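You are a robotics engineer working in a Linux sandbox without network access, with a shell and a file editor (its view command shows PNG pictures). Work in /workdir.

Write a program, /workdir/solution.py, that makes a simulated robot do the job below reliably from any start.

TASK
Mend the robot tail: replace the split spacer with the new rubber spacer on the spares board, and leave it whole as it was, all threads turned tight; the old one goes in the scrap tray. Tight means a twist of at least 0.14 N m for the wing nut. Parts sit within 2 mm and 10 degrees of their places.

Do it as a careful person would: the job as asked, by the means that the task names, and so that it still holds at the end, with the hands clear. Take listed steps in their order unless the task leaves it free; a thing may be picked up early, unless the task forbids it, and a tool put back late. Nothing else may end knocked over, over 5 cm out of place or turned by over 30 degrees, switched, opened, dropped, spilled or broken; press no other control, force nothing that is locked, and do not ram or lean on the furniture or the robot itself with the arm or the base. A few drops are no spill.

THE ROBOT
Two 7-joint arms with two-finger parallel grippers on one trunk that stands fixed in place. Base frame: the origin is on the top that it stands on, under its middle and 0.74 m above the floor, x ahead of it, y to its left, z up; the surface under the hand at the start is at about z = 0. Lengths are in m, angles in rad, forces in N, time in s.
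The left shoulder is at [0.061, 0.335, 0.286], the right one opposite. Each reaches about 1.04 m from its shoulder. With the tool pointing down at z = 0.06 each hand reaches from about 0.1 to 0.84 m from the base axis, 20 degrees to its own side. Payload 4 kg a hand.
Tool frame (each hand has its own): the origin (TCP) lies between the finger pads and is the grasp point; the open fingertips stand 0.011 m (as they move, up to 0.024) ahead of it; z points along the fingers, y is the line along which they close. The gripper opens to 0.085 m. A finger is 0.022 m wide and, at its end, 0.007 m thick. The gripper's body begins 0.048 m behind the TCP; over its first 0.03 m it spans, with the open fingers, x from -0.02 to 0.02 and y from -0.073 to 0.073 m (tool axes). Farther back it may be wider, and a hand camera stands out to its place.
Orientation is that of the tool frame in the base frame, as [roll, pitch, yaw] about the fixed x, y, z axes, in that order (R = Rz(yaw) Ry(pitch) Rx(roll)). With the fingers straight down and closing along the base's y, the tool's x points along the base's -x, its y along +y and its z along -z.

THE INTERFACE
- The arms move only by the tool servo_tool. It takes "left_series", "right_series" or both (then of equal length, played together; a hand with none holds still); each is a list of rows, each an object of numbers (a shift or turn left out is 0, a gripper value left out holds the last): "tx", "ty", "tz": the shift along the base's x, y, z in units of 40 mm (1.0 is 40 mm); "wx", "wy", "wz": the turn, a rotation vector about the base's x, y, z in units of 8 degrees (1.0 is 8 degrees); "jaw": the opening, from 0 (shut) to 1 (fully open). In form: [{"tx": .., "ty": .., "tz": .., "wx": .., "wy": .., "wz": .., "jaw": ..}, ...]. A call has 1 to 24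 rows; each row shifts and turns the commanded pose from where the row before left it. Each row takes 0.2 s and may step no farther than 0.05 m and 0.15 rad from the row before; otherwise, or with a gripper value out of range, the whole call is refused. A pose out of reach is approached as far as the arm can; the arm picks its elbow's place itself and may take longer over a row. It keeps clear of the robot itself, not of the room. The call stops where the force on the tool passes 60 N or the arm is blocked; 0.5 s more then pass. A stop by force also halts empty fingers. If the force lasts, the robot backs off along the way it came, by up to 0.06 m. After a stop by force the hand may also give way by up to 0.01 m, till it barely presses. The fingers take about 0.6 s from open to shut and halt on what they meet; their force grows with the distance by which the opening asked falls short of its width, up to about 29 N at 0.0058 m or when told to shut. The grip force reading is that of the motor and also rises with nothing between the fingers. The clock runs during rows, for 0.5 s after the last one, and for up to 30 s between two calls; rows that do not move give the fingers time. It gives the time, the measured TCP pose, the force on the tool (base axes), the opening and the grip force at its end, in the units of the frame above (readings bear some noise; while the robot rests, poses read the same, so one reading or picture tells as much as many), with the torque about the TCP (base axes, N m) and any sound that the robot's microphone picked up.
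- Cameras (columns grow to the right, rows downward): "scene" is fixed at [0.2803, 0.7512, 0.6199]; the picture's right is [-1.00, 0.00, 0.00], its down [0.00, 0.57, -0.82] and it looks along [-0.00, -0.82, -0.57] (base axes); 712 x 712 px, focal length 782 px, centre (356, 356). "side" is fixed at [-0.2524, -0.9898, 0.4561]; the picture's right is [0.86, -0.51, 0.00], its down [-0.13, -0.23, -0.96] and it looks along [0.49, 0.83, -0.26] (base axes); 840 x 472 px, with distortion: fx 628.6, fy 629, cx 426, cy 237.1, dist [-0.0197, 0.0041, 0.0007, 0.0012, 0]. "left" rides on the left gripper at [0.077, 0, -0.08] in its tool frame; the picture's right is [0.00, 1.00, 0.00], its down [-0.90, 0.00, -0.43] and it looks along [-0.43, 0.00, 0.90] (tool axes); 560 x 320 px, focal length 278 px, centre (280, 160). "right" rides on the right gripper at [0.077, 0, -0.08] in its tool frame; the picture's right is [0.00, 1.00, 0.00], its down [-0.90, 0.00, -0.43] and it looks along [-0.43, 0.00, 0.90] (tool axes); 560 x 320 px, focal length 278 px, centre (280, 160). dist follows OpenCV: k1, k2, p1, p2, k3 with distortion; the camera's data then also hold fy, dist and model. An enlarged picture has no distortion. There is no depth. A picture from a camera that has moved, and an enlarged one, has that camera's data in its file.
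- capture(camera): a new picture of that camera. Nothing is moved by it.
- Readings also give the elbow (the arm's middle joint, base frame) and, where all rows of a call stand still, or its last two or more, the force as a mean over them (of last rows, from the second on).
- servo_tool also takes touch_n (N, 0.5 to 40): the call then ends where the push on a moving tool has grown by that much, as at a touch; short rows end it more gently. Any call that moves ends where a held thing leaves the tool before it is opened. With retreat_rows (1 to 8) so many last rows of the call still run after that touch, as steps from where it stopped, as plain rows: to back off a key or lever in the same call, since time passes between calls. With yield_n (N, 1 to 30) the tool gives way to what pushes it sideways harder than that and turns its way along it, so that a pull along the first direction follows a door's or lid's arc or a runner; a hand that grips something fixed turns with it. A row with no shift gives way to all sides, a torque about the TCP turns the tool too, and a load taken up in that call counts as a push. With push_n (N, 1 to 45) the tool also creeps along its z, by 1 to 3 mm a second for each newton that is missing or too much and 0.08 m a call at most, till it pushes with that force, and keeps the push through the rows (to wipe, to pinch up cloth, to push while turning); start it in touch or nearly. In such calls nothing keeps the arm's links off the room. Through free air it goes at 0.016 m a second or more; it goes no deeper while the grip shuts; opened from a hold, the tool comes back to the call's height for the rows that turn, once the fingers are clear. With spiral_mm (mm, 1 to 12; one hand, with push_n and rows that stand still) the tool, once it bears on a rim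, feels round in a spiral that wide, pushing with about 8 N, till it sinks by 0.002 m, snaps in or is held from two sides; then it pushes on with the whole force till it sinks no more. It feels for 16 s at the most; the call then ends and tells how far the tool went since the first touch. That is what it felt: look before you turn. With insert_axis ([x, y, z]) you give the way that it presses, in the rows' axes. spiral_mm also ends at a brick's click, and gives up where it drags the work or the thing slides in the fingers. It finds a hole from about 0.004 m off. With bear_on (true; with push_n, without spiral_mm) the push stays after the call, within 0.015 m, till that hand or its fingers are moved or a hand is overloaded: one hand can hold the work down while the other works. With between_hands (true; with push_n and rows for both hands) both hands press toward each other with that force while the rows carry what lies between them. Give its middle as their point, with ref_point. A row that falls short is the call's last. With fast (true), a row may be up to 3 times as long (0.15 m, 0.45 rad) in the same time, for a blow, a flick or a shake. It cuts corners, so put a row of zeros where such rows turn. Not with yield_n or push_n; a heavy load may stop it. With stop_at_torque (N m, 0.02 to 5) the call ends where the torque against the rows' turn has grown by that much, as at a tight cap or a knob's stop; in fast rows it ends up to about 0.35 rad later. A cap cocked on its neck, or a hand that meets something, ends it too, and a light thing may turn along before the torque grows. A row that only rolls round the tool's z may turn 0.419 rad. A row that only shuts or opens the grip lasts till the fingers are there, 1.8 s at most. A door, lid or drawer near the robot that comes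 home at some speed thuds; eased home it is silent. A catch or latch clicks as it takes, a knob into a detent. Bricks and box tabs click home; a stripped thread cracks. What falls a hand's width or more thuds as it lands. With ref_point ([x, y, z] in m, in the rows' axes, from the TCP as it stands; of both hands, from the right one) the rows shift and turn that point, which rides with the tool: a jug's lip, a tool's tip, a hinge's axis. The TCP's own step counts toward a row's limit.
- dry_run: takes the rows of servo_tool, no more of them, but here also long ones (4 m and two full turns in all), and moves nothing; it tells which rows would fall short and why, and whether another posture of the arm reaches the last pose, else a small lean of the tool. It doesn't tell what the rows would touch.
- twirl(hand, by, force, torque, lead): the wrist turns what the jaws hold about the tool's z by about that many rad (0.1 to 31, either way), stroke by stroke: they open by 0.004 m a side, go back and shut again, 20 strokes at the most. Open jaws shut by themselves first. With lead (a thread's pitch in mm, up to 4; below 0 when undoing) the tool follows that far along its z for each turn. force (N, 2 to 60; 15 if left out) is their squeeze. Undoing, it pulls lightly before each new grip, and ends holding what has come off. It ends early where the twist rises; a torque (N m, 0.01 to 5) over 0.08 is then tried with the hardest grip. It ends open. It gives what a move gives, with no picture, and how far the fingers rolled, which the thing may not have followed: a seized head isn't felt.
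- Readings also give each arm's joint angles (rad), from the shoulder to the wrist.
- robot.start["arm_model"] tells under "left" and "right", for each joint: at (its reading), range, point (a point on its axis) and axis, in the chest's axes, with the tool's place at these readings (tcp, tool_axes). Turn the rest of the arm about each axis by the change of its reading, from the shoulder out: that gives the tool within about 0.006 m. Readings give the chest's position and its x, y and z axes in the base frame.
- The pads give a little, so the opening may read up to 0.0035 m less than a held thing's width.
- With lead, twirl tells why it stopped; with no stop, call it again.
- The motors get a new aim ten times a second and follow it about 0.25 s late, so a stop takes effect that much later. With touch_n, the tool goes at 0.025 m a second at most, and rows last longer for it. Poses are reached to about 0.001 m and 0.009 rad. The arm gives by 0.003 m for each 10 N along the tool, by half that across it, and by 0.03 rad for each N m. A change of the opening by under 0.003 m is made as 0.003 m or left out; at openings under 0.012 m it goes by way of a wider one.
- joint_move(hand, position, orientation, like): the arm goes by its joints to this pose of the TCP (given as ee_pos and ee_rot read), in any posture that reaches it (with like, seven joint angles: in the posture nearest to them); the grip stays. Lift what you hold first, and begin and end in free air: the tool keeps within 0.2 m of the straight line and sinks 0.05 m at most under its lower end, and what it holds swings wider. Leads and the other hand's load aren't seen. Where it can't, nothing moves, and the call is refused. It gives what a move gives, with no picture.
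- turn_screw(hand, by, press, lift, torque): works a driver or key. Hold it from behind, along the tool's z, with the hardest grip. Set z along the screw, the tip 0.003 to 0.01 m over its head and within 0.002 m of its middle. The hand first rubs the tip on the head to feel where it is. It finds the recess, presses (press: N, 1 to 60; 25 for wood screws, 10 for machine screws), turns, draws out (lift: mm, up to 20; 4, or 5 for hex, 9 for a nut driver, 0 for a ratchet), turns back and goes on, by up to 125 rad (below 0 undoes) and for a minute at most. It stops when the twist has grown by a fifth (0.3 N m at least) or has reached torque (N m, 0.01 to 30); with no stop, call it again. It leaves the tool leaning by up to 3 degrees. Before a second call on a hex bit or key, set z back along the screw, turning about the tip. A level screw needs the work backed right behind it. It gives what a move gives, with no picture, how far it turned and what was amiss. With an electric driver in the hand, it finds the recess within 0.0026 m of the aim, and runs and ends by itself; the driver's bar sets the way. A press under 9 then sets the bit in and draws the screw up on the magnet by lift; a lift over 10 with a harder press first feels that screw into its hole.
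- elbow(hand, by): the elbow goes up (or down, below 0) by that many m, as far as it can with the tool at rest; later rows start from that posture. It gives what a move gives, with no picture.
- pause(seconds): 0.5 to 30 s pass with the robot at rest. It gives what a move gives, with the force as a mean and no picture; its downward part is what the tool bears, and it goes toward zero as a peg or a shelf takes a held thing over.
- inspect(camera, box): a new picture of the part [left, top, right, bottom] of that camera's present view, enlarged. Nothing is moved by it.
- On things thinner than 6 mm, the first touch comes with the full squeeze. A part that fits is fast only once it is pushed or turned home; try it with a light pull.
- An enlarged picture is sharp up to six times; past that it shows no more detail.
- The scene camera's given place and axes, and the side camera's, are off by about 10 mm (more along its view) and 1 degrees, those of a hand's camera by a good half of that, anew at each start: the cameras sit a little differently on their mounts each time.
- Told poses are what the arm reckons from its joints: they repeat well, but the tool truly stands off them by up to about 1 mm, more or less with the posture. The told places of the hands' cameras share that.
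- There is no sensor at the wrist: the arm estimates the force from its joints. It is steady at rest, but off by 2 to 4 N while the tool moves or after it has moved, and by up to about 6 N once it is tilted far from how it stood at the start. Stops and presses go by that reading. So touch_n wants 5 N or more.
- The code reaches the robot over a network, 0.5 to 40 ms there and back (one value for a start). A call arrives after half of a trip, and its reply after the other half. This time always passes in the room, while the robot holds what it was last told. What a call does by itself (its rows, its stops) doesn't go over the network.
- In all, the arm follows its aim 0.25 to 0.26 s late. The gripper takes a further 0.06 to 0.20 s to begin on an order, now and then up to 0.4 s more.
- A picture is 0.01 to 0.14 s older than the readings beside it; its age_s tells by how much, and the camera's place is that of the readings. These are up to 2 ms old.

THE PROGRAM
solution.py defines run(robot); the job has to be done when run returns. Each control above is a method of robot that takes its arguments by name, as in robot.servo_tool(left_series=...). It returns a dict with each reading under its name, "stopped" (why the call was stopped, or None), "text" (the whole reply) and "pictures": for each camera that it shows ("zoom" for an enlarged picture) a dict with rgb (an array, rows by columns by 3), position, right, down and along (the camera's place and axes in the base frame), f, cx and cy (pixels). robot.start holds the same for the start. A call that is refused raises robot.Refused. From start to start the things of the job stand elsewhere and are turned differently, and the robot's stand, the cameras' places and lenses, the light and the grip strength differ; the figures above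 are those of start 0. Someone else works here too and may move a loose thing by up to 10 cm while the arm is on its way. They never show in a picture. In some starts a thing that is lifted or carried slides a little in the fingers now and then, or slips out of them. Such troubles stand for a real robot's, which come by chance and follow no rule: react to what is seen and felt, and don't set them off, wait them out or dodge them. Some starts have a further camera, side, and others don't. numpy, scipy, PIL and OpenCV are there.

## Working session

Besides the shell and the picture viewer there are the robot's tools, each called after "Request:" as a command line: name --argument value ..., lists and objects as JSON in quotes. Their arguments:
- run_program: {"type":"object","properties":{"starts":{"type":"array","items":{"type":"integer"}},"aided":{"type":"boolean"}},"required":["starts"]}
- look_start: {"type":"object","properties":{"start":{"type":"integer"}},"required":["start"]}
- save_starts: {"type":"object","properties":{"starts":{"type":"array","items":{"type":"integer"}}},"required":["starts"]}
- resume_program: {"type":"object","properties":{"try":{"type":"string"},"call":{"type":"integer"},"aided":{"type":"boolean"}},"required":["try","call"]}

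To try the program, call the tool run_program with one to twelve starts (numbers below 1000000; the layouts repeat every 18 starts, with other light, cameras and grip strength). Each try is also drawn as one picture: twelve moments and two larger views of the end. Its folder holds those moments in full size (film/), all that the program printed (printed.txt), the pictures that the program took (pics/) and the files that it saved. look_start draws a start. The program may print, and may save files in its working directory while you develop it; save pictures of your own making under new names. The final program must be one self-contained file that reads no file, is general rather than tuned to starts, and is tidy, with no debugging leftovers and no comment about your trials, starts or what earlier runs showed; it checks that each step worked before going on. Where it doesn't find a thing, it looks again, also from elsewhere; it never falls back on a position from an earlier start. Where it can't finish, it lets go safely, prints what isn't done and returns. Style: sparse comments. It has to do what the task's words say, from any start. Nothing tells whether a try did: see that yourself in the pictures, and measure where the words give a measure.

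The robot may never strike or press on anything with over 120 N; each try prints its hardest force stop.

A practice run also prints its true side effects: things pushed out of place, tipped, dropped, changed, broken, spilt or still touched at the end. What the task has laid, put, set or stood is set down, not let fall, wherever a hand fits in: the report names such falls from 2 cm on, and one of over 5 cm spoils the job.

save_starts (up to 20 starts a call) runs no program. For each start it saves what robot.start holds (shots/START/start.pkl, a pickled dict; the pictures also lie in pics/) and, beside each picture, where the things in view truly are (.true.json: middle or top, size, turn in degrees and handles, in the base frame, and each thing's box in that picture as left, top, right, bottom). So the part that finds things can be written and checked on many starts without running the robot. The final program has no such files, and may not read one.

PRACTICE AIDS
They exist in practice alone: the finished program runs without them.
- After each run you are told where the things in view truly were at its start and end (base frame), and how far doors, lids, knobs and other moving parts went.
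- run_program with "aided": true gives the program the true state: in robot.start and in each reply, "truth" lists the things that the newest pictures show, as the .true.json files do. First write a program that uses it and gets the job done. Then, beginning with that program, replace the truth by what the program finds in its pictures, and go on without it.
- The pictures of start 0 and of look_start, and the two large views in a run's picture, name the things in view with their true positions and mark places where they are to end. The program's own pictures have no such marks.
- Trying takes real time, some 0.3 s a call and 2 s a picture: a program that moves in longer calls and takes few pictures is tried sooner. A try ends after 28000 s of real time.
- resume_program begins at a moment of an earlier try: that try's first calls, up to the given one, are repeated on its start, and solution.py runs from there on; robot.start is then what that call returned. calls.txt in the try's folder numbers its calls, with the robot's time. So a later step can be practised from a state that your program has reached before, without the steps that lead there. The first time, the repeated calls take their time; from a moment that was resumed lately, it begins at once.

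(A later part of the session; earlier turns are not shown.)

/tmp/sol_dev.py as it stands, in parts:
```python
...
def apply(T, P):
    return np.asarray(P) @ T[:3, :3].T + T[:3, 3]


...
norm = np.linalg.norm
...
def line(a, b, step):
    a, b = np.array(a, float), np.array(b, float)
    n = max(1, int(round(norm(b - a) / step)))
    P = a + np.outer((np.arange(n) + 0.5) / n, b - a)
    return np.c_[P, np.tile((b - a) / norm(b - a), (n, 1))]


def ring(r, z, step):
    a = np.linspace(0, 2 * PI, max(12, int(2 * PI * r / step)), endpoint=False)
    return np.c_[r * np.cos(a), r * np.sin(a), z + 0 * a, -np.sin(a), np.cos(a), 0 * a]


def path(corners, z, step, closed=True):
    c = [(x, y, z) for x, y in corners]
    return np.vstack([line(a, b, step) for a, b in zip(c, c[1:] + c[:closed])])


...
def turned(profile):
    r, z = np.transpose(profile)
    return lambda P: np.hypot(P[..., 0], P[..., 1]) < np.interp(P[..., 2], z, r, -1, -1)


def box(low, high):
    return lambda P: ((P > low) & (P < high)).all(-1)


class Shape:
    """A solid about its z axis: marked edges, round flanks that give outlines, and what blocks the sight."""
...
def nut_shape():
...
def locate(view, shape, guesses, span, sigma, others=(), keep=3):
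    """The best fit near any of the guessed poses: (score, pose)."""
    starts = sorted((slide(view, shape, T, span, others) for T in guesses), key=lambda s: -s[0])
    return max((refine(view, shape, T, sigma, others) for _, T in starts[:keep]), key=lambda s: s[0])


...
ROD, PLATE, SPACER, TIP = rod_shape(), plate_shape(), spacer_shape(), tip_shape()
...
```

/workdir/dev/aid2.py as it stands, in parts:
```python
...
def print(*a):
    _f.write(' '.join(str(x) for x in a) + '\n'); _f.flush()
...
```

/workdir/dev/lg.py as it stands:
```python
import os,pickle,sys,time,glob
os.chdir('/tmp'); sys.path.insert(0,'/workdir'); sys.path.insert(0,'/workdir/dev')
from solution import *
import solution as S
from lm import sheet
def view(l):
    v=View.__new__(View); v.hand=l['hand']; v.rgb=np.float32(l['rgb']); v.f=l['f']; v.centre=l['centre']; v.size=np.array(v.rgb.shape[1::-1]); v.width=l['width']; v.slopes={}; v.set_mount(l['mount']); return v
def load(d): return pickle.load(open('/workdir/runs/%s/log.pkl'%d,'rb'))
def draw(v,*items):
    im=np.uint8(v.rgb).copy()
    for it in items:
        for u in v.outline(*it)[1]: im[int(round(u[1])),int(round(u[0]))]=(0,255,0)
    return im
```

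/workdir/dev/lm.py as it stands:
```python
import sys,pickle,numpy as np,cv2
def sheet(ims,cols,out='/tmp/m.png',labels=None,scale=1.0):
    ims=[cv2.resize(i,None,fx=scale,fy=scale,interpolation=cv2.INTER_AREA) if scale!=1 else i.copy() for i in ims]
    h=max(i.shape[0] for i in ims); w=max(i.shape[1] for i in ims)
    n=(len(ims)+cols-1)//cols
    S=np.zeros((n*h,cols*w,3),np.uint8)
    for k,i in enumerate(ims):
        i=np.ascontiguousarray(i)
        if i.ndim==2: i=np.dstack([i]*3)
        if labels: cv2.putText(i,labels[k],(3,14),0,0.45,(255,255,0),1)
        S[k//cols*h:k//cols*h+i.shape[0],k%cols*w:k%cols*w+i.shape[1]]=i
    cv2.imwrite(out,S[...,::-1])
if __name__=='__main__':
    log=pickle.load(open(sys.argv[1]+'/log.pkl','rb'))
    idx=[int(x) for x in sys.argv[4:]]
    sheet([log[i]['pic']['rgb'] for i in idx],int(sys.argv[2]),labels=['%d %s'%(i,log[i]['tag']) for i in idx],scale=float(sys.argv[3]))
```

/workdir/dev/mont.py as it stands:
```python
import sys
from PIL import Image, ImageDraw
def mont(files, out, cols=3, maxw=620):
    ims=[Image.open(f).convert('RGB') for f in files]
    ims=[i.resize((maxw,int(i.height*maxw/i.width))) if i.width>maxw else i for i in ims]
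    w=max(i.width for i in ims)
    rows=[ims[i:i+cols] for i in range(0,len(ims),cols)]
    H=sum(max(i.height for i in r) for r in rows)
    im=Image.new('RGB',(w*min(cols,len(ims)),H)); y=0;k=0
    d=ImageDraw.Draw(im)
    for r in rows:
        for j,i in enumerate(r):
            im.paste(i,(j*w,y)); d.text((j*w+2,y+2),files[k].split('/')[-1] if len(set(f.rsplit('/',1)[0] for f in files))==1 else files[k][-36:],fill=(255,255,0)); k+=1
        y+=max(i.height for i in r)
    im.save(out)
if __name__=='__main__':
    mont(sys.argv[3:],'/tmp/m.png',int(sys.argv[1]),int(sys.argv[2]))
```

```bash
cd /workdir && for s in 2001 2003; do echo "#### $s"; sed -n '/=== DROP/,$p' runs/022_start$s/out.txt | cut -c1-190 | awk '{t=$1;k=$2; if(k=="dry"){n++; if(n==1)print; next} if(n>1)print "   ...",n,"dry"; n=0; print}' | head -75; done
```

```text
#### 2001
  319 === DROP wing nut r 0.004 a 66.75 [-0.1495,0.1138,0.008] 0 [0.064, 0.101, 0.008]
  321 stand 0.7547 [0.0006,-0.0006] -54.21
  321 fit wing nut False 0.1275 0 [0.2143,-0.0132,0.1661] [2.0738,-1.5254] -55.14 err [150.5,-114.3,165.1] yaw -109.0 tilt 0
  324 candidates [[0.2452,0.3136,0.01],[0.0728,-0.2849,0.01],[0.0636,0.1017,0.01],[0.2809,0.2528,0.01],[0.0267,-0.0282,0.01]]
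  329 fit wing nut True 0.6515 0 [0.0645,0.1,0.0007] [0.5169,-0.7429] 70.44 err [0.6,-1.1,-0.2] yaw -109.0 tilt 0
  329 === bring wing nut lay_aside
  335 fit wing nut True 0.6452 0 [0.0645,0.0999,0.0003] [0.7982,-0.0832] 70.79 err [0.6,-1.1,-0.6] yaw -109.0 tilt 0
  343 gripped wing nut 0.034 31.8 [-0.0,-0.0006,-0.0001] [-0.4,-0.4,0.8]
  353    fits [0.5555,0.5187]
  353 fit wing nut True 0.5555 0 [0.1354,-0.1237,0.0502] [-0.1774,-0.0776] 44.18 err [0.4,-0.8,0.3] yaw -135.0 tilt 1
  353 hold wing nut [-0.0007,0.0001,0.0002] [-0.0272,-0.0837,-0.9566]
  357 set down wing nut 0.0003 [0.5,-0.5,1.3]
  360 fit wing nut True 0.6231 0 [0.1366,-0.1242,0.0004] [0.6677,-0.1985] 45.39 err [0.7,-1.2,-0.5] yaw -134.0 tilt 0
  363 fit wing nut True 0.6684 0 [0.1365,-0.1241,0.0007] [0.5125,-0.132] 45.47 err [0.5,-1.1,-0.2] yaw -134.0 tilt 0
  371 gripped wing nut 0.034 32.7 [-0.0001,-0.0001,-0.0] [-0.6,0.4,0.9]
  378    fits [0.6558,0.6186]
  378 fit wing nut True 0.6558 0 [0.1354,-0.1238,0.0499] [0.0127,-0.1011] 44.94 err [0.4,-0.8,-0.0] yaw -135.0 tilt 0
  378 hold wing nut [-0.0001,0.0001,0.0] [0.0247,-0.0561,0.0145]
  383 set down wing nut 0.0006 [0.3,-1.0,1.1]
  385 fit wing nut True 0.6727 0 [0.1357,-0.1235,0.0005] [0.7387,-0.3892] 44.87 err [-0.2,-0.5,-0.4] yaw -135.0 tilt 0
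  385 === RECOVERED
  387 fit wing nut True 0.6651 0 [0.1359,-0.1236,0.0005] [0.6555,-0.283] 44.87 err [0.0,-0.6,-0.4] yaw -135.0 tilt 0
  395 gripped wing nut 0.034 32.6 [0.0002,-0.0,-0.0001] [0.7,0.2,-0.9]
  401    >> ['heard: thud']
  404 === DROP wing nut r 0.1 a -148.2 [-0.0431,-0.0566,0.006] 127 [0.171, -0.07, 0.006]
  407 candidates [[0.1644,-0.0712,0.01]]
  410 fit wing nut True 0.4219 0 [0.173,-0.0659,0.0101] [-12.8811,-40.7822] -16.56 err [0.4,-1.0,-0.7] yaw 164.0 tilt 127
  410 === bring wing nut lay_aside
  429 fetched wing nut 0.0155
  446 candidates [[0.2305,0.4982,0.01],[0.2105,-0.191,0.01],[0.1346,-0.1235,0.01],[0.2481,-0.2612,0.01],[0.2661,-0.1423,0.01],[0.3105,-0.1568,0.01]]
  449 fit wing nut True 0.4514 0 [0.133,-0.1197,0.0098] [22.2319,-37.7687] 28.16 err [0.8,-0.4,-0.8] yaw -151.0 tilt 127
  457 fit wing nut True 0.471 0 [0.1327,-0.1195,0.0104] [23.0246,-38.6384] 34.75 err [0.5,-0.2,0.0] yaw -151.0 tilt 127
  459 fit wing nut True 0.4006 0 [0.1328,-0.1199,0.011] [22.7781,-38.6272] 37.08 err [0.6,-0.6,0.6] yaw -151.0 tilt 127
  466 gripped wing nut 0.0344 32.3 [0.0003,0.0002,-0.0008] [-1.7,-0.8,-0.8]
  476    fits [0.3402,0.4507]
  476 fit wing nut True 0.4507 0 [0.1353,-0.1149,0.0517] [0.6137,-57.221] 0.5458 err [-0.6,2.0,-4.6] yaw 180.0 tilt 89
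  476 hold wing nut [-0.0037,0.0004,0.0038] [2.79,0.4349,1.7594]
  481 set down wing nut -0.0031 [1.8,-0.7,2.0]
  483 fit wing nut False 0.1975 0 [0.137,-0.1125,-0.0024] [-0.8679,-57.2446] -0.9489 err [-0.2,11.4,-8.6] yaw 176.0 tilt 127
  488 candidates [[0.1361,-0.132,0.01],[0.0578,0.2776,0.01]]
  492 fit wing nut True 0.4085 0 [0.1377,-0.124,0.0065] [-2.2286,-44.7308] -5.229 err [0.4,1.5,-3.9] yaw 176.0 tilt 127
  506 fetched wing nut 0.0155
  522 candidates [[-0.2454,-0.114,0.01],[0.1351,-0.1266,0.01],[0.195,-0.2303,0.01],[0.2169,-0.1649,0.01]]
  526 fit wing nut True 0.4204 0 [0.1376,-0.1201,0.0107] [-14.1052,-41.7968] -17.56 err [0.9,-1.3,0.1] yaw 162.0 tilt 127
  526    dry left hand would fall short: row 8, 9 (row 8: the arm would meet the other arm; short by 0.013 m and 0.0 rad; no clear posture reaches the last pose fr
   ... 2 dry
  534 fit wing nut True 0.5804 0 [0.1384,-0.1155,0.0063] [-13.4672,-40.2475] -18 err [1.8,3.6,-4.5] yaw 162.0 tilt 127
  534 MISHAP NoRoom('no clear pose is in reach') 
  548 candidates [[0.1344,-0.125,0.01],[0.2946,-0.1583,0.01],[0.2563,-0.1454,0.01],[0.1958,-0.235,0.01],[0.2822,0.2524,0.01]]
  551 fit wing nut True 0.4579 0 [0.138,-0.1186,0.0089] [-14.6584,-42.376] -17.72 err [1.2,0.2,-1.5] yaw 162.0 tilt 127
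  551    dry left hand would fall short: row 5, 6 (row 5: the arm would meet the other arm; short by 0.011 m and 0.0 rad; no clear posture reaches the last pose fr
  557 fit wing nut True 0.4504 0 [0.1395,-0.1191,0.009] [-16.3987,-42.318] -27.45 err [2.4,-0.3,-1.4] yaw 162.0 tilt 127
  570 fetched wing nut 0.0172
  586 candidates [[0.132,-0.1261,0.01],[-0.4411,-0.3663,0.01],[0.2072,-0.1944,0.01]]
  589 fit wing nut True 0.4546 0 [0.1359,-0.1198,0.0112] [-23.0223,-36.8018] -30.21 err [0.1,-0.4,0.6] yaw 150.0 tilt 127
  589    dry left hand would fall short: row 8, 9 (row 8: the arm would meet the other arm; short by 0.008 m and 0.0 rad; no clear posture reaches the last pose fr
   ... 2 dry
  597 fit wing nut True 0.5654 0 [0.1383,-0.1163,0.0061] [-21.532,-36.8793] -29.49 err [2.7,3.2,-4.6] yaw 150.0 tilt 127
  597 MISHAP NoRoom('no clear pose is in reach') 
  610 candidates [[0.4236,0.1659,0.01],[0.1306,-0.1238,0.01],[0.2095,-0.1888,0.01],[0.3036,-0.1606,0.01],[0.2784,-0.264,0.01],[0.2325,-0.1387,0.01],[0.1958,-0.2358,0.01],[0.2812,-0.2703,0.01
  614 fit wing nut True 0.4348 0 [0.1369,-0.1182,0.008] [-22.6345,-38.5105] -29.69 err [1.1,1.0,-2.4] yaw 150.0 tilt 127
  614    dry left hand would fall short: row 5, 6 (row 5: the arm would meet the other arm; short by 0.011 m and 0.0 rad; no clear posture reaches the last pose fr
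  620 fit wing nut True 0.5731 0 [0.1383,-0.1158,0.0062] [-21.6411,-37.3213] -30.11 err [2.7,3.5,-4.5] yaw 150.0 tilt 127
  627 gripped wing nut 0.034 33.1 [0.0,-0.0001,-0.0025] [-0.1,-0.3,4.5]
  637    fits [0.5051,0.4639]
  637 fit wing nut True 0.5051 0 [0.1353,-0.114,0.058] [-0.0974,-57.2945] -0.1289 err [-0.7,1.9,-5.1] yaw 179.0 tilt 85
  637 hold wing nut [-0.0021,0.0003,-0.0019] [0.0175,0.0765,4.6147]
  642 set down wing nut -0.0008 [0.3,0.6,0.4]
  644 fit wing nut False 0.2927 0 [0.1381,-0.1198,0.0077] [-2.632,-57.1888] -2.509 err [-0.2,0.2,0.4] yaw 178.0 tilt 90
  648 candidates [[0.1368,-0.1255,0.01],[0.0588,0.2874,0.01],[0.3081,-0.1612,0.01]]
  652 fit wing nut True 0.4335 0 [0.1388,-0.1159,0.0013] [-3.6399,-56.8766] -2.548 err [0.4,4.1,-6.4] yaw 178.0 tilt 90
  652    dry left hand would fall short: row 4, 5, 6, 7, 8 (row 4: the arm would meet the robot's body; short by 0.001 m and 0.367 rad; another posture of the arm 
  669 fetched wing nut 0.0147
  685 candidates [[0.0766,0.3045,0.01],[0.2393,0.5056,0.01],[0.2107,-0.187,0.01],[0.1352,-0.1223,0.01],[0.212,-0.2445,0.01],[0.2415,0.327,0.01],[0.2632,-0.2641,0.01],[0.2573,-0.1376,0.01],[0
  689 fit wing nut True 0.4013 0 [0.1321,-0.1173,0.0051] [27.933,-49.9704] 29.67 err [-0.4,0.5,-2.2] yaw -150.0 tilt 90
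#### 2003
  346 === DROP wing nut r 0.025 a -50.19 [0.0439,-0.0975,0.006] 127 [0.314, -0.116, 0.006]
  349 stand 0.6161 [-0.0003,-0.0002] -111.6
  349 fit wing nut False 0.1021 0 [0.2691,-0.019,0.1649] [-0.3829,0.389] -21.78 err [-44.9,97.0,166.0] yaw -99.0 tilt 127
  352 candidates [[0.2403,-0.2703,0.01],[0.3124,-0.1167,0.01],[0.1166,0.5183,0.01]]
  356 fit wing nut True 0.5018 0 [0.3193,-0.1172,0.0108] [-46.0657,4.9921] -96.17 err [-0.4,-0.6,0.7] yaw -99.0 tilt 127
  356 === bring wing nut lay_aside
  366 fit wing nut True 0.467 0 [0.3206,-0.1174,0.0119] [-45.5688,4.9502] -99.54 err [0.9,-0.8,1.7] yaw -99.0 tilt 127
  375 gripped wing nut 0.034 29.7 [-0.0003,0.0,-0.0002] [-0.7,1.6,-0.6]
  392 MISHAP NoRoom('no clear pose is in reach') 
  405 candidates [[0.2252,-0.2111,0.01],[0.1439,-0.0478,0.01],[0.2892,-0.27,0.01],[0.1552,0.5228,0.01],[0.2218,-0.2601,0.01]]
  408 fit wing nut True 0.4128 0 [0.1509,-0.0438,0.009] [-31.1326,-32.3644] -41.75 err [1.1,1.1,-1.4] yaw -43.0 tilt 127
  414 fit wing nut True 0.3631 0 [0.1533,-0.0411,0.0065] [-31.227,-33.7087] -42.51 err [3.4,3.7,-3.8] yaw -43.0 tilt 127
  422 gripped wing nut 0.034 30 [-0.0002,0.0002,-0.002] [-1.0,1.3,4.9]
  432    fits [0.3956,0.4625]
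  432 fit wing nut True 0.4625 0 [0.1373,-0.0832,0.0599] [15.5729,-54.6625] 16.03 err [-0.8,3.0,-4.0] yaw 16.0 tilt 92
  432 hold wing nut [-0.0013,-0.0,-0.0035] [7.2209,1.0491,-0.9277]
  436 set down wing nut -0.0006 [-0.5,1.5,-1.0]
  439 fit wing nut False 0.2182 0 [0.1384,-0.0842,0.0053] [16.8248,-54.7636] 16.99 err [-1.5,9.0,-0.6] yaw 11.0 tilt 127
  443 candidates [[0.1404,-0.1005,0.01],[0.2305,-0.1653,0.01],[0.4131,0.4247,0.01]]
  446 fit wing nut True 0.4226 0 [0.1415,-0.0962,0.0163] [9.3312,-46.3517] 11.69 err [0.7,-1.9,6.3] yaw 11.0 tilt 127
  452 fit wing nut False 0.3144 0 [0.1418,-0.098,0.0142] [9.4116,-48.2069] 10.36 err [1.0,-4.0,4.6] yaw 11.0 tilt 127
  456 candidates [[0.141,-0.0998,0.01],[0.2291,-0.1721,0.01],[0.4153,0.414,0.01]]
  460 fit wing nut False 0.3598 0 [0.1404,-0.0939,0.0098] [10.513,-43.6705] 11.41 err [-0.3,0.7,-0.7] yaw 11.0 tilt 127
  463 fit wing nut False 0.2508 0 [0.217,-0.1827,0.0084] [57.2521,1.0601] 90.92 err [82.1,-82.6,2.2] yaw 11.0 tilt 127
  472 fit wing nut False 0.0195 0 [0.4213,0.401,0.0104] [-44.4834,-0.0817] -90.48 err [273.8,500.9,-0.0] yaw 11.0 tilt 127
  479 candidates [[0.1408,-0.0982,0.01],[-0.3457,0.0057,0.01]]
  479    dry left hand would fall short: row 4, 5, 6, 7, 8, 9 (row 4: the arm would meet the robot's body; short by 0.019 m and 0.017 rad; another posture of the a
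   ... 25 dry
  496 fetched wing nut 0.0101
  512 candidates [[0.226,-0.2101,0.01],[0.143,-0.0579,0.01],[0.2459,-0.2662,0.01],[0.2928,-0.2704,0.01],[0.173,0.5059,0.01]]
  516 fit wing nut True 0.5071 0 [0.1413,-0.0548,0.0105] [31.6659,-30.6587] 43.98 err [0.2,0.4,-0.1] yaw 44.0 tilt 127
  523 fit wing nut True 0.4551 0 [0.1399,-0.055,0.0104] [32.1282,-30.7498] 45.96 err [-1.1,0.2,-0.1] yaw 44.0 tilt 127
  531 gripped wing nut 0.0344 29.8 [-0.0002,0.0004,-0.0] [-1.5,1.1,-0.7]
  541    fits [0.4401,0.4554]
  541 fit wing nut True 0.4554 0 [0.1424,-0.1284,0.0574] [-15.2106,-55.234] -15.52 err [0.5,0.8,0.5] yaw -17.0 tilt 86
  541 hold wing nut [0.0002,-0.0005,-0.0008] [-0.9796,-0.885,-8.5045]
  546 set down wing nut 0.0002 [0.5,1.9,-1.3]
  549 fit wing nut False 0.2344 0 [0.1303,-0.139,0.0178] [-16.9912,-54.7181] -17.25 err [-9.8,-1.7,11.8] yaw -18.0 tilt 127
  553 candidates [[0.1369,-0.1437,0.01],[0.2543,0.25,0.01],[-0.1267,0.3684,0.01],[0.2393,-0.1545,0.01],[0.3145,-0.2747,0.01]]
  557 fit wing nut True 0.4461 0 [0.1404,-0.1368,0.0081] [-12.8482,-42.8715] -19.44 err [0.8,1.9,-2.3] yaw -18.0 tilt 127
  571 fetched wing nut 0.0173
  586 candidates [[-0.3161,-0.3793,0.01],[0.1735,-0.1183,0.01],[0.2634,0.2259,0.01],[-0.1386,0.3631,0.01],[0.2177,-0.2437,0.01],[0.2243,-0.1887,0.01],[0.2206,-0.2183,0.01],[0.2276,-0.1679,0.
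  590 fit wing nut True 0.3924 0 [0.1756,-0.1122,0.0098] [-13.3868,-43.0024] -15.12 err [-1.0,0.5,-0.6] yaw -15.0 tilt 127
  590    dry left hand would fall short: row 9 (row 9: the arm would meet the other arm; short by 0.058 m and 0.0 rad; no clear posture reaches the last pose from 
  597 fit wing nut True 0.4255 0 [0.1784,-0.111,0.009] [-13.8619,-42.7944] -23.34 err [1.7,1.7,-1.4] yaw -15.0 tilt 127
  597 MISHAP NoRoom('no clear pose is in reach') 
  611 candidates [[0.1726,-0.1172,0.01],[-0.0982,0.4005,0.01]]
  615 fit wing nut True 0.4292 0 [0.1767,-0.1102,0.0076] [-13.6287,-42.3091] -16.53 err [0.1,2.5,-2.9] yaw -15.0 tilt 127
  632 fetched wing nut 0.0167
  647 candidates [[-0.3163,-0.3793,0.01],[0.1688,-0.1163,0.01],[0.263,0.2251,0.01],[0.2249,-0.1836,0.01],[-0.1335,0.3582,0.01],[0.2199,-0.2221,0.01],[0.2176,-0.2675,0.01],[0.2304,-0.2688,0.0
  650 fit wing nut True 0.4285 0 [0.1767,-0.1121,0.0106] [-11.5771,-42.2884] -13.97 err [-0.7,-0.3,0.0] yaw -15.0 tilt 127
  650    dry left hand would fall short: row 9 (row 9: the arm would meet the other arm; short by 0.057 m and 0.0 rad; no clear posture reaches the last pose from 
   ... 2 dry
  658 fit wing nut True 0.5325 0 [0.1777,-0.1103,0.0095] [-11.014,-42.0233] -24.49 err [0.4,1.5,-1.1] yaw -15.0 tilt 127
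  658 MISHAP NoRoom('no clear pose is in reach') 
  671 candidates [[0.1738,-0.1167,0.01],[0.2245,-0.2071,0.01],[0.235,-0.1577,0.01],[-0.0996,0.3986,0.01]]
  675 fit wing nut True 0.4338 0 [0.1775,-0.1106,0.0098] [-10.5914,-43.9529] -17.04 err [0.2,0.9,-0.5] yaw -15.0 tilt 127
  675    dry left hand would fall short: row 6 (row 6: the arm would meet the other arm; short by 0.039 m and 0.0 rad; no clear posture reaches the last pose from 
  680 fit wing nut False 0.3424 0 [0.1774,-0.1111,0.0103] [-10.69,-43.8071] -18.66 err [0.0,0.5,-0.1] yaw -15.0 tilt 127
  684 candidates [[0.174,-0.1166,0.01],[-0.086,0.3881,0.01]]
  688 fit wing nut True 0.4231 0 [0.1778,-0.1102,0.0082] [-12.8717,-44.3439] -15.55 err [0.2,1.3,-2.0] yaw -15.0 tilt 127
  688    dry left hand would fall short: row 6 (row 6: the arm would meet the other arm; short by 0.038 m and 0.0 rad; no clear posture reaches the last pose from 
  693 fit wing nut True 0.4888 0 [0.1779,-0.1088,0.0078] [-11.214,-42.6958] -25.36 err [0.5,2.9,-2.7] yaw -15.0 tilt 127
  707 fetched wing nut 0.0173
  722 candidates [[0.1742,-0.1175,0.01]]
  726 fit wing nut True 0.4743 0 [0.1789,-0.1116,0.0121] [-24.1461,-36.68] -30.53 err [-0.1,-0.1,1.5] yaw -30.0 tilt 127
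  726    dry left hand would fall short: row 9 (row 9: the arm would meet the other arm; short by 0.037 m and 0.0 rad; no clear posture reaches the last pose from 
   ... 2 dry
  733 fit wing nut True 0.4662 0 [0.1802,-0.1101,0.0096] [-22.4208,-35.1598] -24.29 err [1.4,1.6,-1.2] yaw -30.0 tilt 127
  733 MISHAP NoRoom('no clear pose is in reach') 
  747 candidates [[0.1733,-0.1148,0.01],[0.2583,-0.1548,0.01],[0.2645,0.2298,0.01],[0.3089,-0.1592,0.01]]
  750 fit wing nut True 0.43 0 [0.1798,-0.1096,0.0083] [-21.9304,-39.1731] -31.41 err [1.1,1.6,-2.2] yaw -30.0 tilt 127
  750    dry left hand would fall short: row 6 (row 6: the arm would meet the other arm; short by 0.041 m and 0.0 rad; no clear posture reaches the last pose from 
  756 fit wing nut True 0.5814 0 [0.1818,-0.107,0.0051] [-22.083,-37.7721] -31.12 err [3.0,4.3,-5.5] yaw -30.0 tilt 127
  763 gripped wing nut 0.034 29.5 [-0.0007,-0.0027,-0.0037] [1.8,-1.3,7.5]
```

```bash
cd /workdir && for d in runs/0*; do [ -f $d/out.txt ] || continue; n=$(grep -c "STOP" $d/out.txt); [ $n -gt 0 ] && { echo "#### $d"; grep -B2 -A4 "STOP" $d/out.txt | cut -c1-200 | head -16; }; done; ls -d runs/*/out.txt | wc -l
```

```text
#### runs/012_start1
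  403 fit split spacer True 0.7078 1 [0.2109,-0.0515,0.0959] [0.059,0.1708] -71.08 err [-0.1,-0.5,-0.1] yaw -71.0 tilt 0
  416 gripped split spacer 0.0329 31.9 [-0.0,-0.0001,-0.0002] [-0.8,1.4,1.1]
  416    STOP stopped in row 6 (left hand): the held thing left the tool; the commanded pose is now the measured one
  417 MISHAP Mishap('stopped in row 6 (left hand): the held thing left the tool; the commanded pose is now the measured one')
  427 stand 0.7536 [0.0001,-0.0005] -70.83
  427 fit split spacer True 0.6146 1 [0.2105,-0.0519,0.0968] [0.04,-0.1555] -70.83 err [0.5,-0.9,0.8] yaw -70.0 tilt 0
  431 fit split spacer True 0.6982 1 [0.2107,-0.0521,0.096] [0.1377,0.0716] -70.83 err [0.7,-1.1,0.0] yaw -70.0 tilt 0
#### runs/019_start11
  374 drawn True [0.7,-1.2,-1.9]  0.0], [0.0, 1.0, 0.0], [0.0, 0.0, 1.0]]
  381    >> ['heard: thud']
  381    STOP stopped in row 4 (left hand): the held thing left the tool; the commanded pose is now the measured one
  382 MISHAP Mishap('stopped in row 4 (left hand): the held thing left the tool; the commanded pose is now the measured one')
  393 candidates [[0.1742,-0.03,0.01]]
  396 fit top spacer True 0.7694 0.9115 [0.1742,-0.0291,0.0001] [0.2313,-0.1475] 0.0003 err [0.2,-0.1,0.1] yaw -90.0 tilt 0
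  396 === bring second segment lay_aside
--
  479 fit new spacer True 0.8152 0.9831 [0.3487,0.3142,0.0063] [9.3538,20.631] 60.02 err [0.6,-0.0,-0.1] yaw 60.0 tilt 23
  488 gripped new spacer 0.0315 8 [0.0001,0.0001,-0.0007] [0.4,-1.0,1.5]
  488    STOP stopped in row 6 (left hand): the held thing left the tool; the commanded pose is now the measured one
  489 MISHAP Mishap('stopped in row 6 (left hand): the held thing left the tool; the commanded pose is now the measured one')
  504 candidates [[0.3481,0.3157,0.01]]
  507 fit new spacer True 0.8075 0.9537 [0.3482,0.313,0.0067] [11.6855,20.5028] 89.65 err [1.2,-0.2,0.2] yaw 55.0 tilt 24
  512 fit new spacer True 0.8171 0.9825 [0.3481,0.313,0.0065] [11.7559,20.3695] 89.62 err [1.1,-0.2,0.1] yaw 55.0 tilt 24
  519 gripped new spacer 0.0312 7.6 [0.0001,0.0005,-0.0003] [2.0,-0.2,0.2]
#### runs/020_start11
  422 drawn True [1.1,-2.2,-3.5]  0.0], [0.0, 1.0, 0.0], [0.0, 0.0, 1.0]]
  424    >> ['heard: thud']
  424    STOP stopped in row 7 (left hand): the held thing left the tool; the commanded pose is now the measured one
  426 MISHAP Mishap('stopped in row 7 (left hand): the held thing left the tool; the commanded pose is now the measured one')
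  432 candidates [[0.2785,-0.1551,0.01],[0.3229,-0.0024,0.01],[0.3257,0.587,0.01],[0.2827,-0.0939,0.01],[-0.3017,-0.0474,0.01],[0.2482,-0.1378,0.01]]
  436 fit split spacer True 0.7732 0 [0.3264,-0.0018,0.0004] [-0.6377,-0.2131] -0.0012 err [0.4,-0.8,0.4] yaw -80.0 tilt 0
  443 fit split spacer True 0.7602 0 [0.3261,-0.0017,0.0004] [-0.4955,-0.108] -0.0017 err [0.1,-0.7,0.4] yaw -80.0 tilt 0
#### runs/022_start103
  347 drawn True [2.1,-1.3,0.6]  0.0], [0.0, 1.0, 0.0], [0.0, 0.0, 1.0]]
  352    >> ['heard: thud']
  352    STOP stopped in row 2 (left hand): the held thing left the tool; the commanded pose is now the measured one
  354 MISHAP Mishap('stopped in row 2 (left hand): the held thing left the tool; the commanded pose is now the measured one') 
  362 candidates [[0.3224,-0.1771,0.01]]
  365 fit top spacer True 0.7207 0.9051 [0.3236,-0.1766,0.0014] [0.3598,-0.4006] 0.0013 err [0.6,0.3,1.4] yaw -82.0 tilt 0
  365 === bring second segment lay_aside
#### runs/022_start2001
 1049 fit wing nut True 0.3657 0 [0.1305,-0.1159,0.0061] [29.4926,-48.6248] 30.37 err [-1.8,2.0,-1.8] yaw -150.0 tilt 90
 1059 gripped wing nut 0.034 32.7 [0.0006,0.0011,-0.003] [-1.2,-0.8,4.8]
 1061    STOP stopped in row 3 (left hand): the held thing left the tool; the commanded pose is now the measured one
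 1062 MISHAP Mishap('stopped in row 3 (left hand): the held thing left the tool; the commanded pose is now the measured one') 
 1074 candidates [[0.1628,-0.1161,0.01],[0.2137,-0.1712,0.01]]
 1074    dry left hand would fall short: row 3, 4, 5, 6 (row 3: the arm would meet the robot's body; short by 0.012 m and 0.314 rad; another posture of the arm rea
 1074    dry left hand would fall short: row 4, 5, 6, 7, 8 (row 4: the arm would meet the robot's body; short by 0.014 m and 0.506 rad; another posture of the arm 
#### runs/022_start2002
  278 fit wing nut True 0.7088 0 [0.1758,-0.2085,-0.0002] [0.884,-0.2142] 76.16 err [-1.1,-0.5,-1.1] yaw -104.0 tilt 0
  286 gripped wing nut 0.0341 23.7 [0.0002,-0.0005,0.0001] [-0.2,0.7,0.2]
  287    STOP stopped in row 5 (left hand): the held thing left the tool; the commanded pose is now the measured one
  289 GIVE UP Mishap('stopped in row 5 (left hand): the held thing left the tool; the commanded pose is now the measured one')
  304 END
47
```

```bash
cd /workdir && ls runs/022_start2001/sk_*wingnut.jpg | sed -n '18,40p' | tr '\n' ' '; python3 dev/mont.py 3 560 $(ls runs/022_start2001/sk_*wingnut.jpg | awk -F_t '{split($2,a,"_"); if (a[1]>=409 && a[1]<=652) print}' | head -15)
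```

```text
runs/022_start2001/sk_033_t459_wingnut.jpg runs/022_start2001/sk_034_t476_wingnut.jpg runs/022_start2001/sk_035_t483_wingnut.jpg runs/022_start2001/sk_037_t491_wingnut.jpg runs/022_start2001/sk_039_t525_wingnut.jpg runs/022_start2001/sk_040_t533_wingnut.jpg runs/022_start2001/sk_042_t551_wingnut.jpg runs/022_start2001/sk_043_t557_wingnut.jpg runs/022_start2001/sk_045_t589_wingnut.jpg runs/022_start2001/sk_046_t597_wingnut.jpg runs/022_start2001/sk_048_t614_wingnut.jpg runs/022_start2001/sk_049_t619_wingnut.jpg runs/022_start2001/sk_050_t636_wingnut.jpg runs/022_start2001/sk_051_t644_wingnut.jpg runs/022_start2001/sk_053_t652_wingnut.jpg runs/022_start2001/sk_055_t688_wingnut.jpg runs/022_start2001/sk_056_t696_wingnut.jpg runs/022_start2001/sk_057_t714_wingnut.jpg runs/022_start2001/sk_058_t723_wingnut.jpg runs/022_start2001/sk_060_t730_wingnut.jpg runs/022_start2001/sk_061_t735_wingnut.jpg runs/022_start2001/sk_063_t762_wingnut.jpg runs/022_start2001/sk_065_t797_wingnut.jpg 
```

View /tmp/m.png

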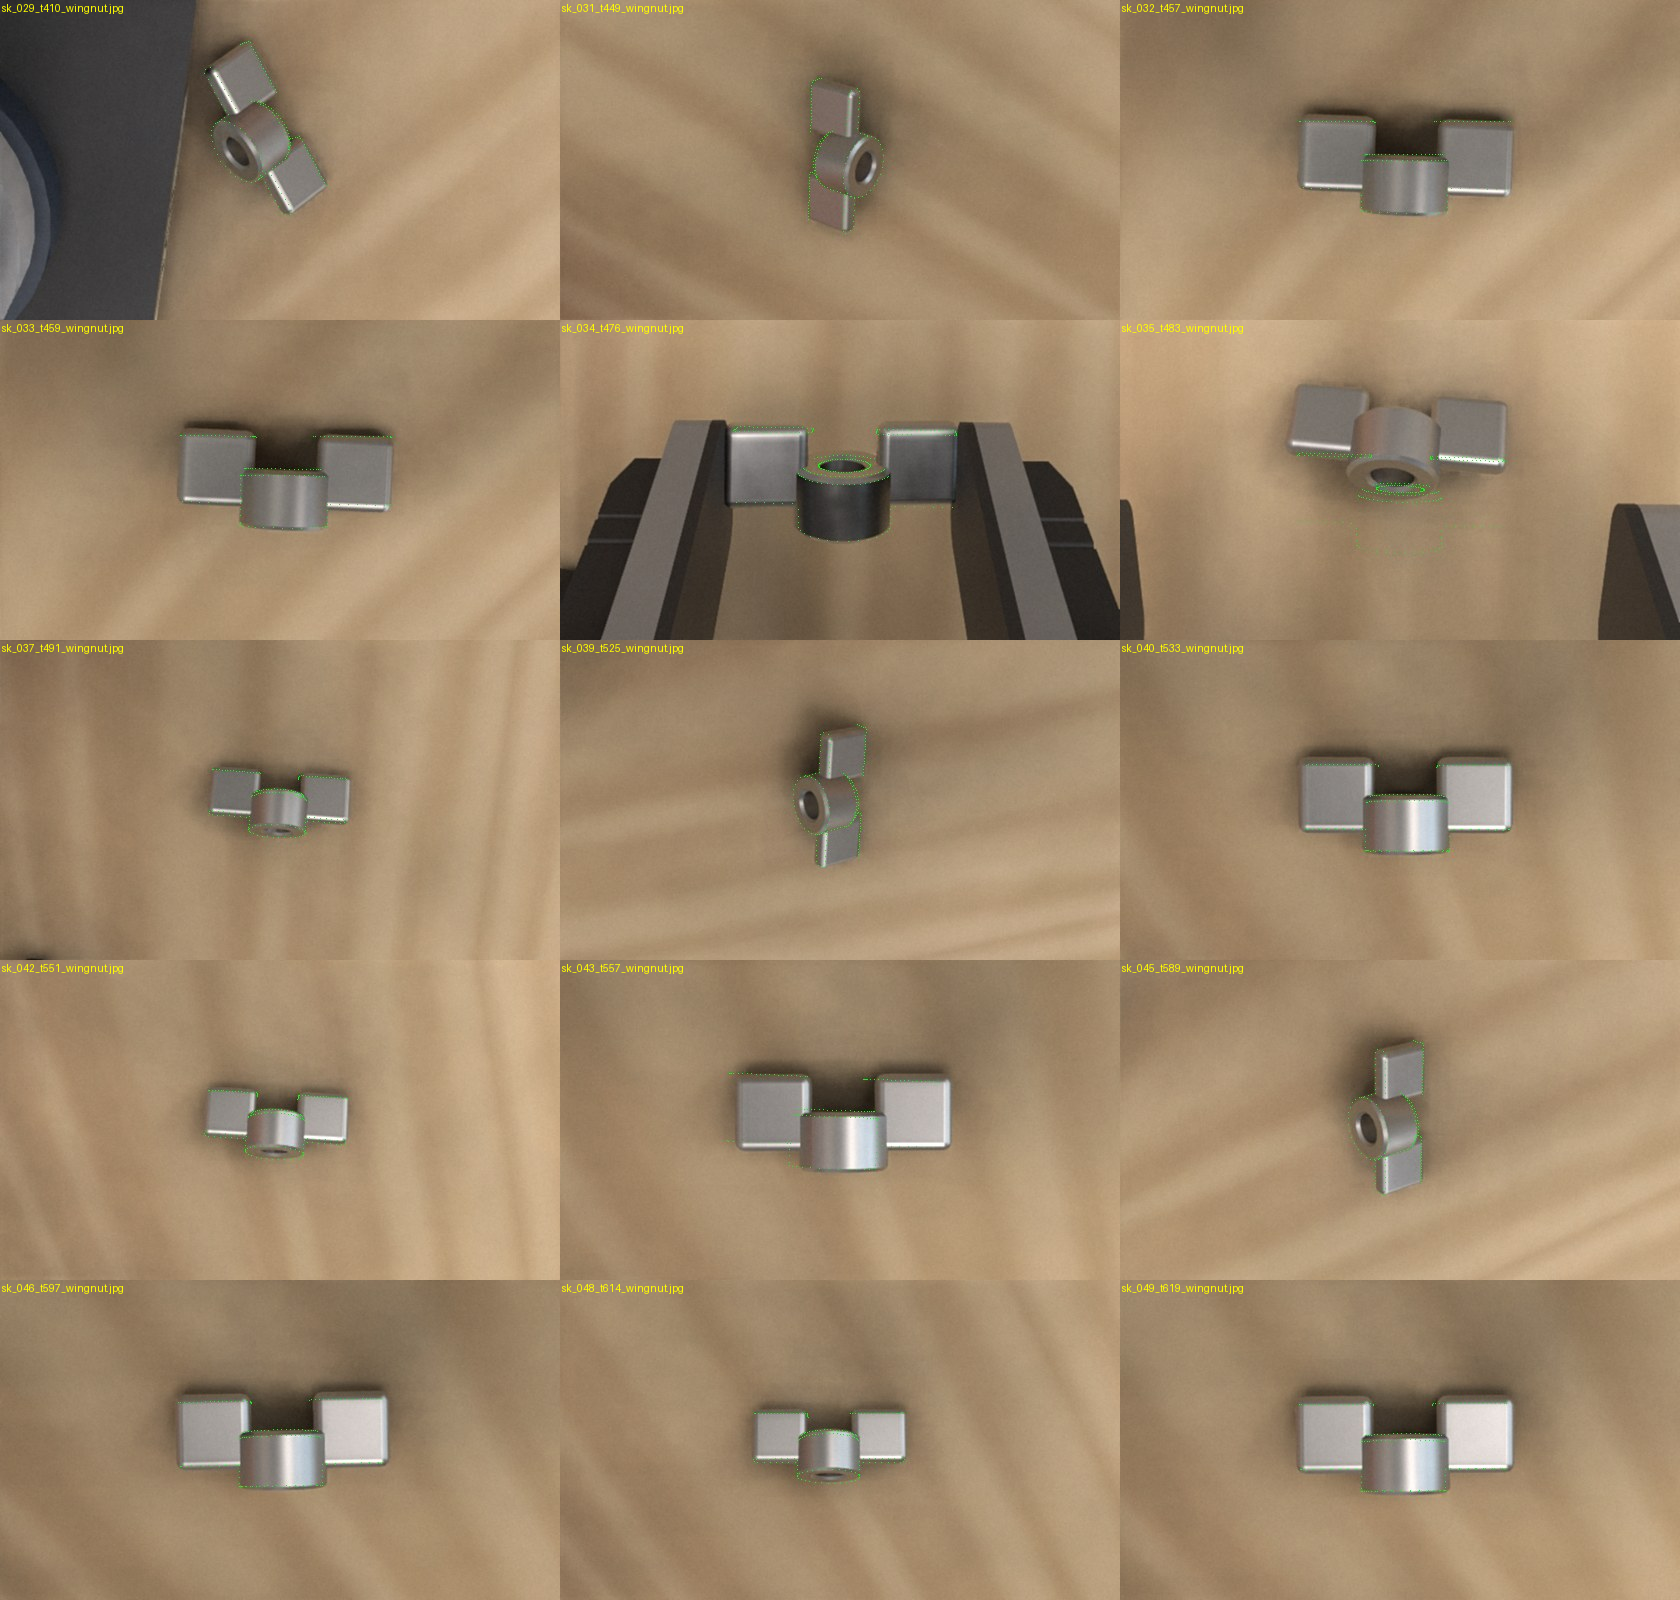

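```bash
cd /workdir && cat > dev/t13.py <<'E'
from lg import *
from multiprocessing import Pool
def nut2(top=14.2,bot=3.6,vstep=1.0,x1=16.85,x0=4.9):
    hub = [(6.95, 0.8), (6.95, 8), (6.4, 9)]
    bore = [(3.95,-0.01),(3.1, 0.6), (3.1, 8.4), (3.95, 9.01)]
    wing = box((x0, -1.8, bot), (x1, 1.8, top))
    marks = [ring(6.95, 0.8, 1.5), ring(6.2,0,1.5), ring(3.1,0,0.7), ring(6.95, 8, 0.8), ring(6.4, 9, 0.7), ring(3.95, 9, 0.4)]
    for s in (-1, 1):
        marks.append(path([(x0 * s, 1.8), (x1 * s, 1.8), (x1 * s, -1.8), (x0 * s, -1.8)], top, 0.7))
        marks.append(path([(7 * s, 1.8), (x1 * s, 1.8), (x1 * s, -1.8), (7 * s, -1.8)], bot, 1.5, False))
        for y in (-1.8,1.8):
            marks += [line((x1*s,y,bot),(x1*s,y,top),vstep), line((x0*s,y,9),(x0*s,y,top),vstep)]
    return Shape(marks, [hub[:2]], lambda P: turned([(6.2,0)]+hub)(P) & ~turned(bore)(P) | wing(P) | wing(P * [-1, 1, 1]))
shapes={'old':nut_shape(),'a':nut2(),'b':nut2(14.8,3.2,x0=5.1),'c':nut2(14.6,3.4,1.5,x0=5.1)}
L=[]
for d in ['022_start2001','022_start2003','022_start2004','022_start102','022_start103','022_start104','022_start101']:
    for l in load(d):
        if l['tag']=='wing nut':
            t=[t for t in l['truth'] or [] if t['name']=='wing nut' and 'centre' in t]
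            if t and norm(apply(l['items'][0],Z*0.0075)-t[0]['centre'])<0.009: L.append((l,t[0]))
print(len(L))
def f(i):
    l,t=L[i]; v=view(l); out=[]
    for k,sh in shapes.items():
        sc,T=locate(v,sh,[l['items'][0]],0.004,(0.005,0.005,0.003,0.05,0.05,0.2),[(ROD,l['stand'])])
        c=apply(T,Z*0.0075)
        out.append([sc,*((c-t['centre'])*1000),np.degrees(np.arccos(T[2,2]))-t['tilt'],t['tilt'],t['centre'][2],l['width']])
    return out
R=np.array(Pool(8).map(f,range(len(L))))
np.set_printoptions(precision=2,suppress=True,linewidth=160)
tilt=R[:,0,5]; z=R[:,0,6]; w=R[:,0,7]
for name,m in (('up table',(tilt<10)&(z<0.02)),('up rod',(tilt<10)&(z>0.14)&(w>0.036)),('up held',(tilt<10)&(w<0.036)),('127',(tilt>110)&(z<0.02)),('90',(abs(tilt-90)<15)&(z<0.02)),('ly held',(tilt>60)&(z>0.02))):
    print(name,m.sum())
    for k,n in enumerate(shapes):
        if m.sum(): print('   ',n,'score',np.percentile(R[m,k,0],[0,50]),'mean',R[m,k,1:5].mean(0),'sd',R[m,k,1:5].std(0),'max',abs(R[m,k,1:5]).max(0))
E
cd dev && OMP_NUM_THREADS=1 OPENBLAS_NUM_THREADS=1 python3 t13.py; nproc
```

```text
255
up table 23
    old score [0.51 0.64] mean [ 0.08 -0.31 -0.23  1.  ] sd [0.5  0.58 0.64 0.55] max [1.25 1.25 1.57 2.97]
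    a score [0.46 0.59] mean [ 0.05 -0.24 -0.39  1.18] sd [0.51 0.6  0.59 0.64] max [1.17 1.3  1.46 2.76]
    b score [0.45 0.56] mean [-0.04  0.13 -1.27  2.71] sd [0.56 0.64 0.64 0.86] max [1.04 1.22 2.18 4.04]
    c score [0.49 0.58] mean [-0.02  0.04 -1.05  2.27] sd [0.56 0.65 0.69 0.68] max [1.13 1.39 1.96 3.39]
up rod 35
    old score [0.48 0.62] mean [-0.14 -0.3   0.48  0.85] sd [0.49 0.35 0.69 0.5 ] max [1.07 0.95 2.19 2.35]
    a score [0.49 0.6 ] mean [-0.27 -0.19 -0.01  0.95] sd [0.46 0.34 0.78 0.57] max [0.98 0.84 2.11 2.53]
    b score [0.46 0.58] mean [-0.37  0.03 -0.81  2.24] sd [0.57 0.4  0.71 0.97] max [1.31 1.   1.97 4.39]
    c score [0.47 0.58] mean [-0.33 -0.05 -0.55  1.52] sd [0.53 0.38 0.77 0.83] max [1.3  1.   1.76 3.71]
up held 64
    old score [0.52 0.61] mean [-0.36 -0.19  0.27  0.73] sd [0.36 0.36 0.71 0.46] max [1.   0.92 1.85 2.04]
    a score [0.35 0.55] mean [-0.35  0.08 -0.46  1.22] sd [0.72 0.48 0.91 0.85] max [1.79 1.12 3.08 4.23]
    b score [0.45 0.53] mean [-0.65  1.09 -2.66  1.48] sd [1.7  0.99 1.3  1.1 ] max [3.94 2.51 5.07 4.36]
    c score [0.34 0.56] mean [-0.56  0.49 -1.45  1.27] sd [1.18 0.69 1.15 0.81] max [3.02 1.68 4.09 3.24]
127 50
    old score [0.13 0.45] mean [ 0.61  0.89 -1.64 -0.47] sd [1.14 2.29 2.93 9.  ] max [ 3.33 10.92  9.27 39.14]
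    a score [0.15 0.42] mean [ 0.32  0.78 -1.33 -1.12] sd [1.02 1.85 2.28 8.81] max [ 3.17  8.09  6.57 37.32]
    b score [0.16 0.4 ] mean [ 0.26  1.18 -2.38  0.41] sd [1.33 1.61 2.29 9.45] max [ 3.55  8.31  7.92 38.44]
    c score [0.15 0.41] mean [ 0.32  1.07 -2.21  0.71] sd [1.31 2.03 2.54 9.42] max [ 3.73  8.19  8.43 37.72]
90 66
    old score [0.2  0.44] mean [ 0.01  0.65 -2.13  1.7 ] sd [1.27 1.89 4.02 2.89] max [3.41 4.89 9.43 8.22]
    a score [0.15 0.4 ] mean [ 0.01  0.47 -1.67  2.03] sd [1.19 1.69 3.51 2.6 ] max [3.24 4.89 9.67 7.43]
    b score [0.16 0.39] mean [-0.01  1.3  -4.1   2.44] sd [1.76 1.84 4.05 2.72] max [ 4.98  5.18 14.68  7.94]
    c score [0.17 0.41] mean [-0.1   0.88 -2.99  2.57] sd [1.5  1.73 3.79 2.79] max [ 4.17  4.79 10.85  7.33]
ly held 17
    old score [0.35 0.57] mean [-0.17  0.52 -1.43  1.56] sd [0.4  1.36 2.68 2.22] max [0.99 5.05 8.47 5.65]
    a score [0.37 0.52] mean [-0.07  0.13 -0.37  1.57] sd [0.45 0.99 1.85 2.3 ] max [0.78 2.22 3.68 6.31]
    b score [0.32 0.44] mean [-0.13  0.95 -1.78  1.58] sd [0.65 1.31 1.91 3.55] max [1.43 3.49 5.06 8.42]
    c score [0.34 0.5 ] mean [-0.1   0.7  -1.11  1.77] sd [0.54 1.14 2.03 2.93] max [1.19 3.3  5.   6.93]
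2
```

```bash
cd /workdir && python3 dev/mont.py 3 560 $(ls runs/022_start101/sk_*split*.jpg | head -3) $(ls runs/022_start102/sk_*split*.jpg | head -3) $(for s in 1001 1002 1003 1004; do ls runs/022_start$s/sk_*seek.jpg | tail -3; done); for s in 1001 1002 1003 1004; do grep "DROP\|GIVE\|RECOV" runs/022_start$s/out.txt | cut -c1-150; done
```

```text
   96 === DROP tip r 0.004 a -134.7 [-0.2091,-0.0218,0.009] 90 [0.082, 0.096, 0.009]
  204 === RECOVERED
  224 === DROP tip r 0.05 a -0.2919 [0.0507,-0.0012,0.031] 0 [0.342, 0.116, 0.031]
  270 GIVE UP Mishap('the tip is not to be found')
   87 === DROP tip r 0.025 a -142.1 [-0.1252,-0.0832,0.009] 90 [0.151, -0.048, 0.009]
  160 === RECOVERED
  180 === DROP tip r 0.05 a -120.7 [-0.0119,-0.1292,0.009] 90 [0.265, -0.094, 0.009]
  292 === RECOVERED
  311 === DROP tip r 0.012 a 78.2 [-0.1299,0.1488,0.009] 90 [0.147, 0.184, 0.009]
  422 === RECOVERED
  443 === DROP tip r 0.05 a 57.41 [0.0269,0.0421,0.031] 0 [0.303, 0.077, 0.031]
  489 GIVE UP Mishap('the tip is not to be found')
   81 === DROP tip r 0.05 a -84.85 [0.004,-0.0499,0.031] 0 [0.267, -0.108, 0.031]
  129 GIVE UP Mishap('the tip is not to be found')
   88 === DROP tip r 0.025 a -51.72 [0.0839,-0.1588,0.009] 90 [0.438, -0.151, 0.009]
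  230 === RECOVERED
  250 === DROP tip r 0.1 a 35.32 [0.0807,0.0573,0.017] 0 [0.435, 0.066, 0.017]
  389 === RECOVERED
  409 === DROP tip r 0.05 a 59.2 [0.0277,0.0423,0.031] 0 [0.382, 0.051, 0.031]
  456 GIVE UP Mishap('the tip is not to be found')
```

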